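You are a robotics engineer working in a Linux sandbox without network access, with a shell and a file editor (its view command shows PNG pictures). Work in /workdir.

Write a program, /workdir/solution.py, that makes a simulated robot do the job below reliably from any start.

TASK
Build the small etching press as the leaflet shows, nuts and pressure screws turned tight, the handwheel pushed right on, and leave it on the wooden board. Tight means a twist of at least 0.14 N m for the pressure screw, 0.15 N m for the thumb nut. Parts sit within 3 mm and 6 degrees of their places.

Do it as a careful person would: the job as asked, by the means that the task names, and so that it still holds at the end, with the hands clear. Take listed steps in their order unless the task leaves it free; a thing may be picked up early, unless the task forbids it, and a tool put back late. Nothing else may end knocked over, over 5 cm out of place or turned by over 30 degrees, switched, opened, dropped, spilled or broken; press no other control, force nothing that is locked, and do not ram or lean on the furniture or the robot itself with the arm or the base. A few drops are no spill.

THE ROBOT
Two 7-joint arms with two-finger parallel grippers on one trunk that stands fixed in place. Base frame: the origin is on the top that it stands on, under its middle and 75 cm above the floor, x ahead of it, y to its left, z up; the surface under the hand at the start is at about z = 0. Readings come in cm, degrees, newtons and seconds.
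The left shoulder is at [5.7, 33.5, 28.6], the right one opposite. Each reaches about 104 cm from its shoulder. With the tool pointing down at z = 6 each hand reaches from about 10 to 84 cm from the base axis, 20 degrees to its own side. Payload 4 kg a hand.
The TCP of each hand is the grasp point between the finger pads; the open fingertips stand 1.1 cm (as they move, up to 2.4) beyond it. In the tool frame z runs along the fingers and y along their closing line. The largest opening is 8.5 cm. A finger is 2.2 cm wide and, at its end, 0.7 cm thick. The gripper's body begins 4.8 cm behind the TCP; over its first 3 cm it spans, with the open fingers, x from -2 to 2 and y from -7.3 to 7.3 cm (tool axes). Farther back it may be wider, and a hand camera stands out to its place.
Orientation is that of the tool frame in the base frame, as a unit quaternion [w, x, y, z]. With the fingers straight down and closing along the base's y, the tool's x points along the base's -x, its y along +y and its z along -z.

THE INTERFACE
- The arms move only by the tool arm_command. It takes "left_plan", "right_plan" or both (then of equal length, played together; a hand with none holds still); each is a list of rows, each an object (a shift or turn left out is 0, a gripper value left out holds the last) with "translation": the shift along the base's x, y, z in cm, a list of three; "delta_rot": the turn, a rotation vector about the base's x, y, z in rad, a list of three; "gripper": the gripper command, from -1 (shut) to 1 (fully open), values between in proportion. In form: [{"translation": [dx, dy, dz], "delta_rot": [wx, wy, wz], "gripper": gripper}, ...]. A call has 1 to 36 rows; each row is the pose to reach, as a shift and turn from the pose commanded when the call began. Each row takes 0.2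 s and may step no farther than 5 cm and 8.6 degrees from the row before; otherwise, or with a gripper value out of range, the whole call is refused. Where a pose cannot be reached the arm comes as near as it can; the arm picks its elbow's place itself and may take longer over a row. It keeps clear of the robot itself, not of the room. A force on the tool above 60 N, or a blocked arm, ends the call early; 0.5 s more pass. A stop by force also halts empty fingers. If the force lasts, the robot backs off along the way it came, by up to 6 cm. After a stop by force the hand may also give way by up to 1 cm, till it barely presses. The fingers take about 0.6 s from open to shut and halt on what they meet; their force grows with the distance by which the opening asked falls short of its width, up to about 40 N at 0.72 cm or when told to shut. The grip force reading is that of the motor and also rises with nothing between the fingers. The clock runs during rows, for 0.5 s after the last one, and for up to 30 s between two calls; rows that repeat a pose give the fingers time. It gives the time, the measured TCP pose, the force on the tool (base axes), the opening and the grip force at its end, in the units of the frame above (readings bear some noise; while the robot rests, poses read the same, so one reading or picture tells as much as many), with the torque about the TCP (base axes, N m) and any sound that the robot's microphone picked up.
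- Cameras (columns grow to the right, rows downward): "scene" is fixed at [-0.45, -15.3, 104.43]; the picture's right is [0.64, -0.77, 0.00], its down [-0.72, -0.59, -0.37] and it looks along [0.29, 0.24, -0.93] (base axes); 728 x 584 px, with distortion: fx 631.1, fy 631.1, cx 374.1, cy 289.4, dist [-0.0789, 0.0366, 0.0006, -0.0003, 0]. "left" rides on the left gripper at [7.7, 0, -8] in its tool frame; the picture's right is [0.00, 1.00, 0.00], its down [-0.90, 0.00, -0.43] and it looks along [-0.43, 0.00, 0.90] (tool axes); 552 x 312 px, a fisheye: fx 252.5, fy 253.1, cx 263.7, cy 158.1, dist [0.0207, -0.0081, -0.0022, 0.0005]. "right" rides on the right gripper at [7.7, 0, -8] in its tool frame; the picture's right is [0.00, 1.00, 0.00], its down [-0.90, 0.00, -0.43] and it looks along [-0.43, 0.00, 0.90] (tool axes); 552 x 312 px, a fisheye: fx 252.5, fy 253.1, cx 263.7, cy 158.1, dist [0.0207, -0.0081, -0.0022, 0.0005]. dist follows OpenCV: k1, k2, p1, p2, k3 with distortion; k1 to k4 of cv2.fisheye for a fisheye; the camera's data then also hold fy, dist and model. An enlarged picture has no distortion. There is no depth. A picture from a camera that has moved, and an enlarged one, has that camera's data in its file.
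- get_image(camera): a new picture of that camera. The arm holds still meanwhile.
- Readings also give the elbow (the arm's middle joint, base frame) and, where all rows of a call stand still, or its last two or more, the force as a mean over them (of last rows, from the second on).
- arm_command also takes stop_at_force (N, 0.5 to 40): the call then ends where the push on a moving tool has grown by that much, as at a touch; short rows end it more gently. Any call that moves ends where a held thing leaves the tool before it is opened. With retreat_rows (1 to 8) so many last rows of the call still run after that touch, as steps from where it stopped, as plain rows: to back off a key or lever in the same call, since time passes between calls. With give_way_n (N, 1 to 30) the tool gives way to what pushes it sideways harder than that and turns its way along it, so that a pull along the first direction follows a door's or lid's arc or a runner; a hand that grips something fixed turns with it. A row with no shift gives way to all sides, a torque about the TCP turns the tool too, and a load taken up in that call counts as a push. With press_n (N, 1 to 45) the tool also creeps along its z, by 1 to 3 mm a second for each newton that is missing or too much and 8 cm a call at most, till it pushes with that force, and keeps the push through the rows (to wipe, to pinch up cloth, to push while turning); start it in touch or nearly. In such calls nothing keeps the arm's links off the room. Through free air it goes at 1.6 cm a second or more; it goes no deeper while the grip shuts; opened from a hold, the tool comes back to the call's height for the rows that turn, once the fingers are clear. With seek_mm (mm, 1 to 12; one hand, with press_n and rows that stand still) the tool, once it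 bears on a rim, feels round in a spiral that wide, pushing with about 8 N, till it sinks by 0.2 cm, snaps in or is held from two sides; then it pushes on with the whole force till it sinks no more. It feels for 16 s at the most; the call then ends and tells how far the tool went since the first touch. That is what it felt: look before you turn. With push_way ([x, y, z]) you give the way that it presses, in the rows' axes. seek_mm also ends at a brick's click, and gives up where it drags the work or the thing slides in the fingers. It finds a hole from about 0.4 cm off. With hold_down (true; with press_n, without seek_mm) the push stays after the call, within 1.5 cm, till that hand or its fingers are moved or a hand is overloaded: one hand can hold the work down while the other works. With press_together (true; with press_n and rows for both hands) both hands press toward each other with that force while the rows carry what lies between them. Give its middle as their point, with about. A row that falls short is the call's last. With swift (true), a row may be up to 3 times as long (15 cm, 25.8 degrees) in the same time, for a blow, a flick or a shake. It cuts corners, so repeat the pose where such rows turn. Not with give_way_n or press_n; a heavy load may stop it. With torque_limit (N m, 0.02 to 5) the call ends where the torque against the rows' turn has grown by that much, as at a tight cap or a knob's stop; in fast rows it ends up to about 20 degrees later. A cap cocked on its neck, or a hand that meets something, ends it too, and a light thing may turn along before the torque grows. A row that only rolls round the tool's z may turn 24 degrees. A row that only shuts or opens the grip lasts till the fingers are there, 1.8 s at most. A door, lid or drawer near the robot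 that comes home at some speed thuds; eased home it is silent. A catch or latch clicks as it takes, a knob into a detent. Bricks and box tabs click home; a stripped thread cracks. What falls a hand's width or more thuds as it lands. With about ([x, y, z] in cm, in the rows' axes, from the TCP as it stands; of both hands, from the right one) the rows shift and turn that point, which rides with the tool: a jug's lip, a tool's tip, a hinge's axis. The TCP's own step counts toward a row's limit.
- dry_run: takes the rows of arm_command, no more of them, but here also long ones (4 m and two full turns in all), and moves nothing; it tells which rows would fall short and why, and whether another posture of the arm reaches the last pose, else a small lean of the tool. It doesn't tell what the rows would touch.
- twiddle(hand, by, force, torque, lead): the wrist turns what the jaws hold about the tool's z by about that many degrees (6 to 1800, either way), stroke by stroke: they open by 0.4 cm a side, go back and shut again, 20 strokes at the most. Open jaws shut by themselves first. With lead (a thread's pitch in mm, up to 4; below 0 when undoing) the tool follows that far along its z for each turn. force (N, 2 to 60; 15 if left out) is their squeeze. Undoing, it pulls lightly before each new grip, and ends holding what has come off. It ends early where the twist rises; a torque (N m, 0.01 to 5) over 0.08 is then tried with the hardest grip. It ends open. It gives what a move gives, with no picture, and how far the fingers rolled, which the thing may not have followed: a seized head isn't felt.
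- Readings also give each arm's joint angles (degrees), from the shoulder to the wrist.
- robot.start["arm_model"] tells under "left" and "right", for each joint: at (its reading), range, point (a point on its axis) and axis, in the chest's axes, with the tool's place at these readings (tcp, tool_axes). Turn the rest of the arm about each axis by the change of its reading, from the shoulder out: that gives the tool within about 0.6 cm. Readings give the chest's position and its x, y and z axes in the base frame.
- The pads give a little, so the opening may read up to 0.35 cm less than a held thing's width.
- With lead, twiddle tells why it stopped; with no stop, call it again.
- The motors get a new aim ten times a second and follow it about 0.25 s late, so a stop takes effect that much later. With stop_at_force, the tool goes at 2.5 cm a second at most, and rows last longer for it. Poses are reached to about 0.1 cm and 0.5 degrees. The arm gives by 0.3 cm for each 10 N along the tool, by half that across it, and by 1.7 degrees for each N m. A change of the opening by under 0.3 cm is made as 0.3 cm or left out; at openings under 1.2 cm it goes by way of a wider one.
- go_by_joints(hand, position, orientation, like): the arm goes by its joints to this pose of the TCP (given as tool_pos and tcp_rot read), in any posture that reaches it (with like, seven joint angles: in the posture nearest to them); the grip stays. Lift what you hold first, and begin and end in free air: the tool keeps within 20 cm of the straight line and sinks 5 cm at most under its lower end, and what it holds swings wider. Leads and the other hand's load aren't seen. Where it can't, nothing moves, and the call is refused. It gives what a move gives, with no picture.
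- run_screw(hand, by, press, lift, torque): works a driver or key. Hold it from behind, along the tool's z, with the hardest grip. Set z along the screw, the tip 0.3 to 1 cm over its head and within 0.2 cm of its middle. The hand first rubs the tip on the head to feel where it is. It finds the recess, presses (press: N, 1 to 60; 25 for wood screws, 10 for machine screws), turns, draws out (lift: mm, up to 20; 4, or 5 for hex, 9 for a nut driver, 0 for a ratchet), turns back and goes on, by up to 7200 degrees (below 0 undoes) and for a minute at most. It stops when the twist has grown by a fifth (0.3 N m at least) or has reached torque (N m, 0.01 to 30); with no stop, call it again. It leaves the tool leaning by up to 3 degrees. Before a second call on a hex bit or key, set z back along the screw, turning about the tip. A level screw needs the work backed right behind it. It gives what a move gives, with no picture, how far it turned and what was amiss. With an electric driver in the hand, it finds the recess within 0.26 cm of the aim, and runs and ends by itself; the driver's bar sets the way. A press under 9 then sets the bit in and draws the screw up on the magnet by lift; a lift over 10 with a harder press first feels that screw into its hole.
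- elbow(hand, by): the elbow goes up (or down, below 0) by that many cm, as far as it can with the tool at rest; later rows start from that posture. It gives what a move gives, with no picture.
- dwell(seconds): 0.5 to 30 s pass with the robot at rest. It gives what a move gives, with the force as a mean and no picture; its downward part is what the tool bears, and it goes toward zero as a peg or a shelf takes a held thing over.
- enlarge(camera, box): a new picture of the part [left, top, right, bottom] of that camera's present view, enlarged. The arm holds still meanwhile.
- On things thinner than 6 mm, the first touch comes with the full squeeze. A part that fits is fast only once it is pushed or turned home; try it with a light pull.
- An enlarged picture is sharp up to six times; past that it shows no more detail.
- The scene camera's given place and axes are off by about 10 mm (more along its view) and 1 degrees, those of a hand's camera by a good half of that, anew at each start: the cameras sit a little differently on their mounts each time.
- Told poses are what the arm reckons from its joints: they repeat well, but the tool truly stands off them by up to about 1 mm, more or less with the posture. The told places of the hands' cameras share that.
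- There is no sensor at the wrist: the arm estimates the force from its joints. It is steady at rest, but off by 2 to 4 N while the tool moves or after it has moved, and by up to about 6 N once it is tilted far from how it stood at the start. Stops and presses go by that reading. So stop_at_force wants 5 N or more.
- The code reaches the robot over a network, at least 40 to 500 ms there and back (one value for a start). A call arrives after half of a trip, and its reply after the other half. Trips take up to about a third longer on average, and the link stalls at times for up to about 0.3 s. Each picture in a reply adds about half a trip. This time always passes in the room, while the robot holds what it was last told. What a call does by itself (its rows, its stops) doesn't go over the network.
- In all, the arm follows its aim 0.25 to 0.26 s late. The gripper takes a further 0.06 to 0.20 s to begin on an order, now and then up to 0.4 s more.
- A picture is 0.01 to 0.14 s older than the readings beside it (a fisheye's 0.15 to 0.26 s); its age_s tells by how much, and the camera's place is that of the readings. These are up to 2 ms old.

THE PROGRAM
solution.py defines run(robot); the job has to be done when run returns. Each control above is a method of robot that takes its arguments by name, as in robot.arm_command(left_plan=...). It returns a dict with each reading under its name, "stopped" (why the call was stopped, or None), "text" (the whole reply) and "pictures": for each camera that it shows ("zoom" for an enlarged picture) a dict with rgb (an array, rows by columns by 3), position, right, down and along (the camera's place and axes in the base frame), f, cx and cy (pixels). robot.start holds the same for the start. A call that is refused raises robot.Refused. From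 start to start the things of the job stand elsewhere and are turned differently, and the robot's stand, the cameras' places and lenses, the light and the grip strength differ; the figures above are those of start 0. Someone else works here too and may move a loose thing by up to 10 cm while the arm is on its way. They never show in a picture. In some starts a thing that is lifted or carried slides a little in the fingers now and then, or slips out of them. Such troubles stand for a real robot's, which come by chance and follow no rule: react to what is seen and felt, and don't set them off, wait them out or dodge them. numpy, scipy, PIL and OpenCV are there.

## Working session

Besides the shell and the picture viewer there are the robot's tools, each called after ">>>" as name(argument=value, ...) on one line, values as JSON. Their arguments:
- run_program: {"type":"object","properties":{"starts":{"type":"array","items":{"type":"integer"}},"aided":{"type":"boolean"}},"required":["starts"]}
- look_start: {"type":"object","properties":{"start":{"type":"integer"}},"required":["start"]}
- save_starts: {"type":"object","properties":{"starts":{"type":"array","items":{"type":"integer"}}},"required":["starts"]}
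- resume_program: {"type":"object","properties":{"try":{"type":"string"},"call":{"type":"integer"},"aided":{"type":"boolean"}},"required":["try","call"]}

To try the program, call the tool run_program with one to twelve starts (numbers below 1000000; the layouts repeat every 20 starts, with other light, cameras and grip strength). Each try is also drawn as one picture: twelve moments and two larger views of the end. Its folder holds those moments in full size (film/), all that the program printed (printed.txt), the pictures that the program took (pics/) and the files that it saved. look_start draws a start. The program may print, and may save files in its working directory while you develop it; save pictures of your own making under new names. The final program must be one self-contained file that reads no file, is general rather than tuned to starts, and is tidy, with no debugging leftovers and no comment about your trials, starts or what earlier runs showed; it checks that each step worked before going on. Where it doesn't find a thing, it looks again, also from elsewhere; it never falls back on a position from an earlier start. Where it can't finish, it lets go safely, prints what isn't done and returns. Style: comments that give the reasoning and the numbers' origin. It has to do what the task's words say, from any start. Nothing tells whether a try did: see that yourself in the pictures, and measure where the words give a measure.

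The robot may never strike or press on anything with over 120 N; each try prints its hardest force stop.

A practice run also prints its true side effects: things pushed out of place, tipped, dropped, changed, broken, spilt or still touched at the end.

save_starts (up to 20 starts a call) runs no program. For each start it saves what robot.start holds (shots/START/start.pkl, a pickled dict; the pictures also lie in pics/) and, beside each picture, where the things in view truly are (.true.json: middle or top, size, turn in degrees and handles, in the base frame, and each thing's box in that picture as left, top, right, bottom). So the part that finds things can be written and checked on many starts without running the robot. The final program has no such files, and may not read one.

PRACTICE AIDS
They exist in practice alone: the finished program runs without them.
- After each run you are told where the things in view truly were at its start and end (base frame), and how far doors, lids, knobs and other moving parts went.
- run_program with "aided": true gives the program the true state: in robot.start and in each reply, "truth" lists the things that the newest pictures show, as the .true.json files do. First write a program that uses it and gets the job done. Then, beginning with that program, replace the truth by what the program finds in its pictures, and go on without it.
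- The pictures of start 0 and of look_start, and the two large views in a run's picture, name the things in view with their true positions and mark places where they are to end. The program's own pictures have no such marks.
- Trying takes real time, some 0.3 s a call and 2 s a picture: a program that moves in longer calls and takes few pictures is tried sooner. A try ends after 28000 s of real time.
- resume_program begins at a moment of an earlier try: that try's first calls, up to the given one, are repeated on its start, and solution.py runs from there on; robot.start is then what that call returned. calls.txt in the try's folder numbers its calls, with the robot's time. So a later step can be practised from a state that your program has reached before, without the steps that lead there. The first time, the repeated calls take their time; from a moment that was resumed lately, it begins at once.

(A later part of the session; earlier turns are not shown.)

View /tmp/a.png

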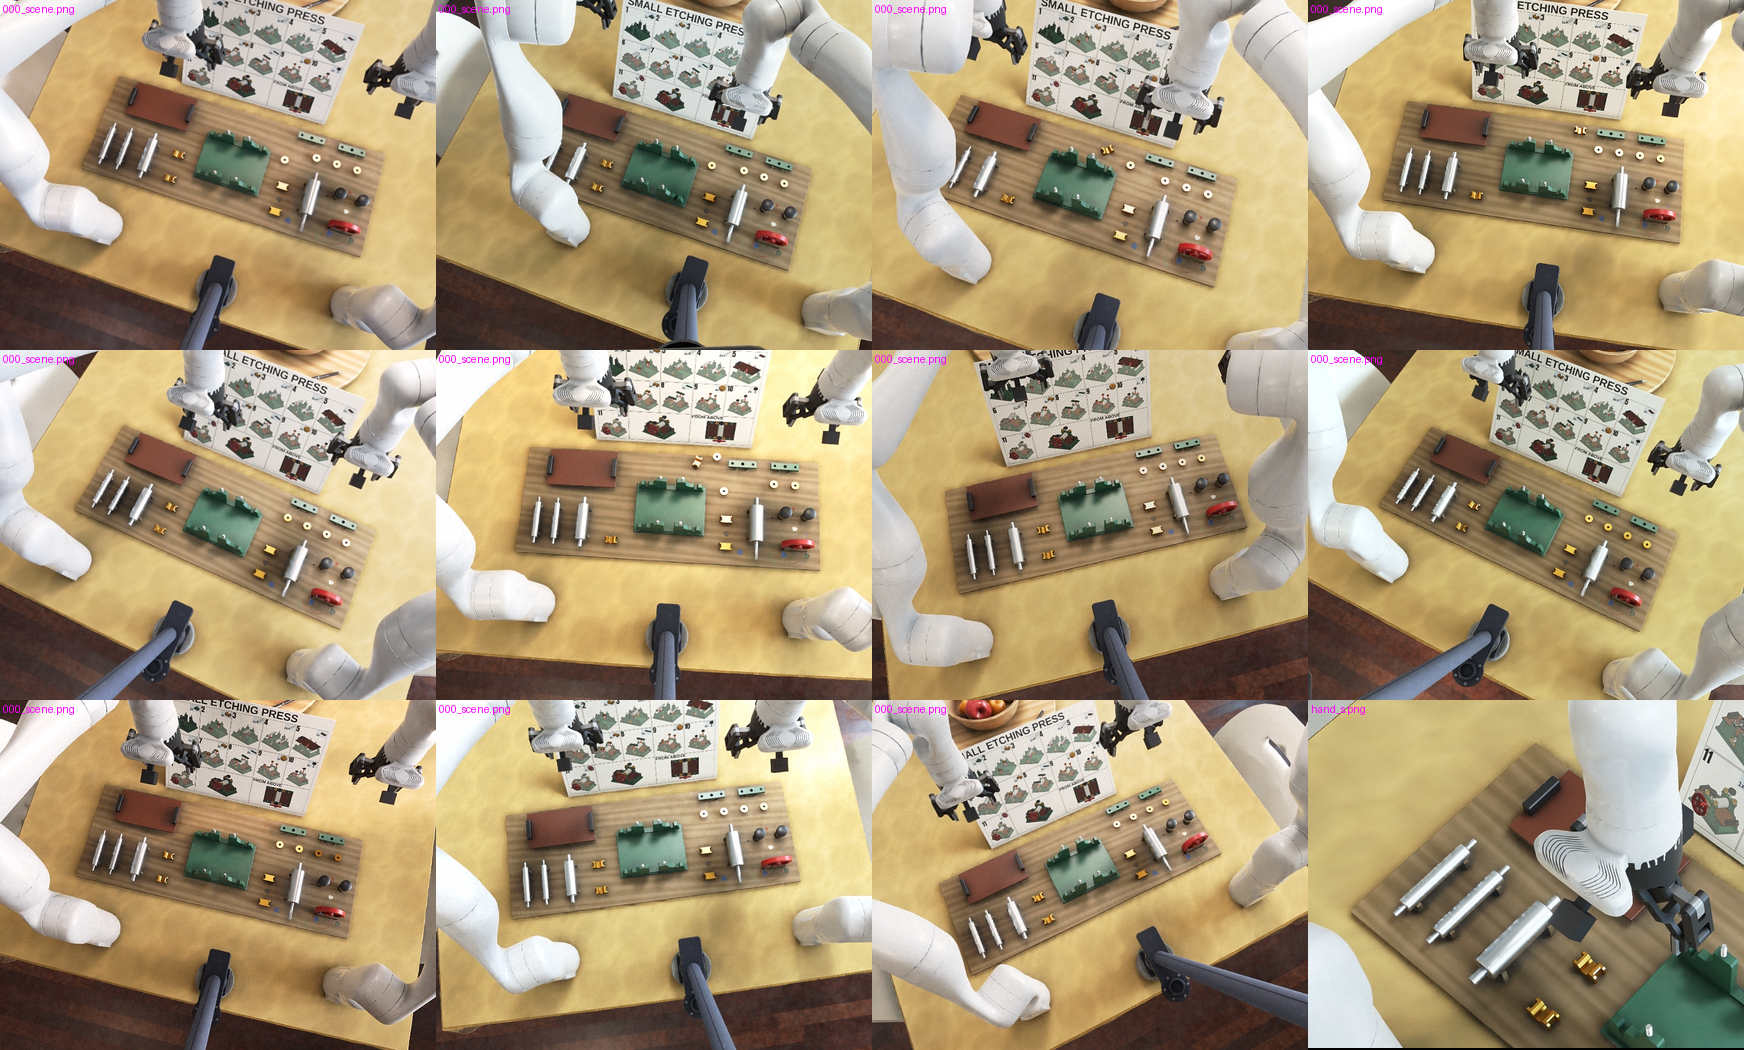

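```bash
cd /workdir && ls -R src dev && cat src/a_base.py src/b_shape.py src/c_kit.py
```

```text
dev:
dimfit.py
fit_frame.py
fit_frame2.py
fit_off.py
fit_parts.py
fit_parts2.py
fit_parts3.py
mont.py
rough.py
t_cal.py
t_cal2.py
util.py

src:
a_base.py
b_shape.py
c_kit.py
d_vision.py
e_arm.py
import itertools
import math

import cv2
import numpy as np
from scipy.spatial import ConvexHull
from scipy.spatial.transform import Rotation


# ----------------------------------------------------------------------------------------------
# Poses: 4 x 4 matrices, lengths in cm, angles in degrees
# ----------------------------------------------------------------------------------------------

def shift(x=0.0, y=0.0, z=0.0):
    pose = np.eye(4)
    pose[:3, 3] = x, y, z
    return pose


def turn(x=0.0, y=0.0, z=0.0):
    """The pose that turns by this rotation vector."""
    pose = np.eye(4)
    pose[:3, :3] = cv2.Rodrigues(np.radians([float(x), float(y), float(z)]))[0]
    return pose


def inv(pose):
    back = np.eye(4)
    back[:3, :3] = pose[:3, :3].T
    back[:3, 3] = -pose[:3, :3].T @ pose[:3, 3]
    return back


def apply(pose, points):
    return np.asarray(points, float) @ pose[:3, :3].T + pose[:3, 3]


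def nudged(pose, by):
    """The pose shifted by by[:3] and turned by by[3:], both in its own axes."""
    return pose @ shift(*by[:3]) @ turn(*by[3:6])


def turn_of(pose):
    return np.degrees(Rotation.from_matrix(pose[:3, :3]).as_rotvec())


def yaw_of(pose):
    return math.degrees(math.atan2(pose[1, 0], pose[0, 0]))


def wrap(angle, period=360.0):
    return (angle + period / 2) % period - period / 2


def norm(vector):
    return float(np.linalg.norm(vector))


# ----------------------------------------------------------------------------------------------
# Shapes: unions of convex solids, with the edges that a camera can see on them
# ----------------------------------------------------------------------------------------------

def box(xs, ys, zs):
    return np.array(list(itertools.product(xs, ys, zs)), float)


def slab(xs, outline):
    """A convex outline of (y, z) corners, drawn out along x."""
    return np.array([(x, y, z) for x in xs for y, z in outline], float)


def lathe(profile, axis=2, at=(0, 0, 0), sides=32):
    """A convex body of revolution from (place along the axis, radius) pairs."""
    angles = np.arange(sides) * 2 * np.pi / sides
    points = np.array([(r * np.cos(a), r * np.sin(a), h) for h, r in profile for a in angles])
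    return np.roll(points, axis + 1, axis=1) + at


def mirrored(solids, *axes):
    for axis in axes:
        solids = solids + [solid * np.where(np.arange(3) == axis, -1, 1) for solid in solids]
    return solids


class Shape:
    """Solids hide what lies behind them; loops are the rims of holes; bulk has no sharp edge."""

    def __init__(self, solids, loops=(), bulk=(), step=0.15):
        self.corners = np.vstack([*solids, *loops, *bulk])
        hulls = [ConvexHull(solid) for solid in [*solids, *bulk]]
        planes = [np.unique(hull.equations.round(5) + 0.0, axis=0) for hull in hulls]
        self.planes = np.vstack(planes)
        self.firsts = np.cumsum([0] + [len(p) for p in planes[:-1]])
        edges, start = [], 0
        for hull in hulls[:len(solids)]:
            for face, others in enumerate(hull.neighbors):
                for k, other in enumerate(others):
                    normals = hull.equations[[face, other], :3]
                    if other > face and normals[0] @ normals[1] < 0.9999:
                        edges.append((*(start + np.delete(hull.simplices[face], k)), normals))
            start += len(hull.points)
        for loop in loops:
            edges += [(start + k, start + (k + 1) % len(loop), np.zeros((2, 3)))
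                      for k in range(len(loop))]
            start += len(loop)
        ends, parts, faces = [], [], []
        for a, b, normals in edges:
            count = max(1, round(norm(self.corners[b] - self.corners[a]) / step))
            ends += [(a, b)] * count
            faces += [normals] * count
            parts += [(k + 0.5) / count for k in range(count)]
        self.ends, self.parts, self.faces = np.array(ends), np.array(parts), np.array(faces)
        a, b = self.corners[self.ends.T]
        self.points = a + (b - a) * self.parts[:, None]
        self.ways = (b - a) / np.linalg.norm(b - a, axis=1, keepdims=True)
        # Facets that meet at under 35 degrees stand for a round face: only its outline shows.
        self.round = (self.faces[:, 0] * self.faces[:, 1]).sum(1) > math.cos(math.radians(35))
        self.real = self._on_crease()

    def _on_crease(self):
        """False on seams: there half or all of a small ring round the edge is inside the shape."""
        first = np.cross(self.ways, [0.31, 0.53, 0.79])
        first /= np.linalg.norm(first, axis=1, keepdims=True)
        second = np.cross(self.ways, first)
        inside = sum(self.distance(self.points + 0.01 * (np.cos(a) * first + np.sin(a) * second))
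                     < 1e-4 for a in np.arange(24) * np.pi / 12)
        is_loop = ~self.faces.any(axis=(1, 2))
        return is_loop | np.where(self.round, inside < 14, (abs(inside - 12) > 1) & (inside < 23))

    def distance(self, points):
        """How far the points lie outside (never too much; below 0 inside)."""
        heights = points @ self.planes[:, :3].T + self.planes[:, 3]
        return np.maximum.reduceat(heights, self.firsts, axis=1).min(axis=1)

    def hides(self, points, eye):
        """Which points lie behind the shape as seen from the eye."""
        here = (points @ self.planes[:, :3].T + self.planes[:, 3] + 0.012).astype(np.float32)
        there = (self.planes[:, :3] @ eye + self.planes[:, 3] + 0.012).astype(np.float32)
        cross = here / np.where(abs(here - there) < 1e-6, np.float32(1e-6), here - there)
        enter = np.maximum.reduceat(np.where(here > 0, np.where(there > 0, 2, cross), 0),
                                    self.firsts, axis=1)
        leave = np.minimum.reduceat(np.where(there > 0, cross, 1), self.firsts, axis=1)
        return (enter < leave).any(axis=1)

    def seen_from(self, eye, most=None):
        """The numbers of the edge points that show, thinned out to about so many."""
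        facing = np.einsum('nij,nj->ni', self.faces, eye - self.points)
        shown = np.flatnonzero(self.real & (~self.round | (facing[:, 0] * facing[:, 1] < 0)))
        if most and len(shown) > 2 * most:
            shown = shown[np.linspace(0, len(shown) - 1, 2 * most).astype(int)]
        return shown[~self.hides(self.points[shown], eye)]


BOARD = 0.9

def rim(radius, at, axis=2, sides=24):
    return lathe([(0, radius)], axis, at, sides)

def frame_shape():
    xs = (5.0, 6.0)
    cheek = [slab(xs, outline) for outline in (
        [(0, .8), (1.22, .8), (1.22, 1.4), (0, 1.4)],
        [(1.22, .8), (3.6, .8), (3.6, 7.8), (1.42, 7.8), (1.22, 7.5)],
        [(3.6, .8), (4.6, .8), (4.6, 4.6), (3.6, 5.8)],
        [(4.6, .8), (5.87, .8), (5.87, 4.1), (5.6, 4.6), (4.6, 4.6)],
        [(5.87, .8), (6.53, .8), (6.53, 2.9), (5.87, 2.9)],
        [(6.53, .8), (8.4, .8), (7.6, 4.6), (6.8, 4.6), (6.53, 4.1)])]
    stud = lathe([(7.8, .3), (9.55, .3), (9.7, .2)], at=(5.5, 2.7, 0), sides=16)
    return Shape(mirrored(cheek + [stud], 0, 1), bulk=[box((-6.6, 6.6), (-9, 9), (0, .8))])
```

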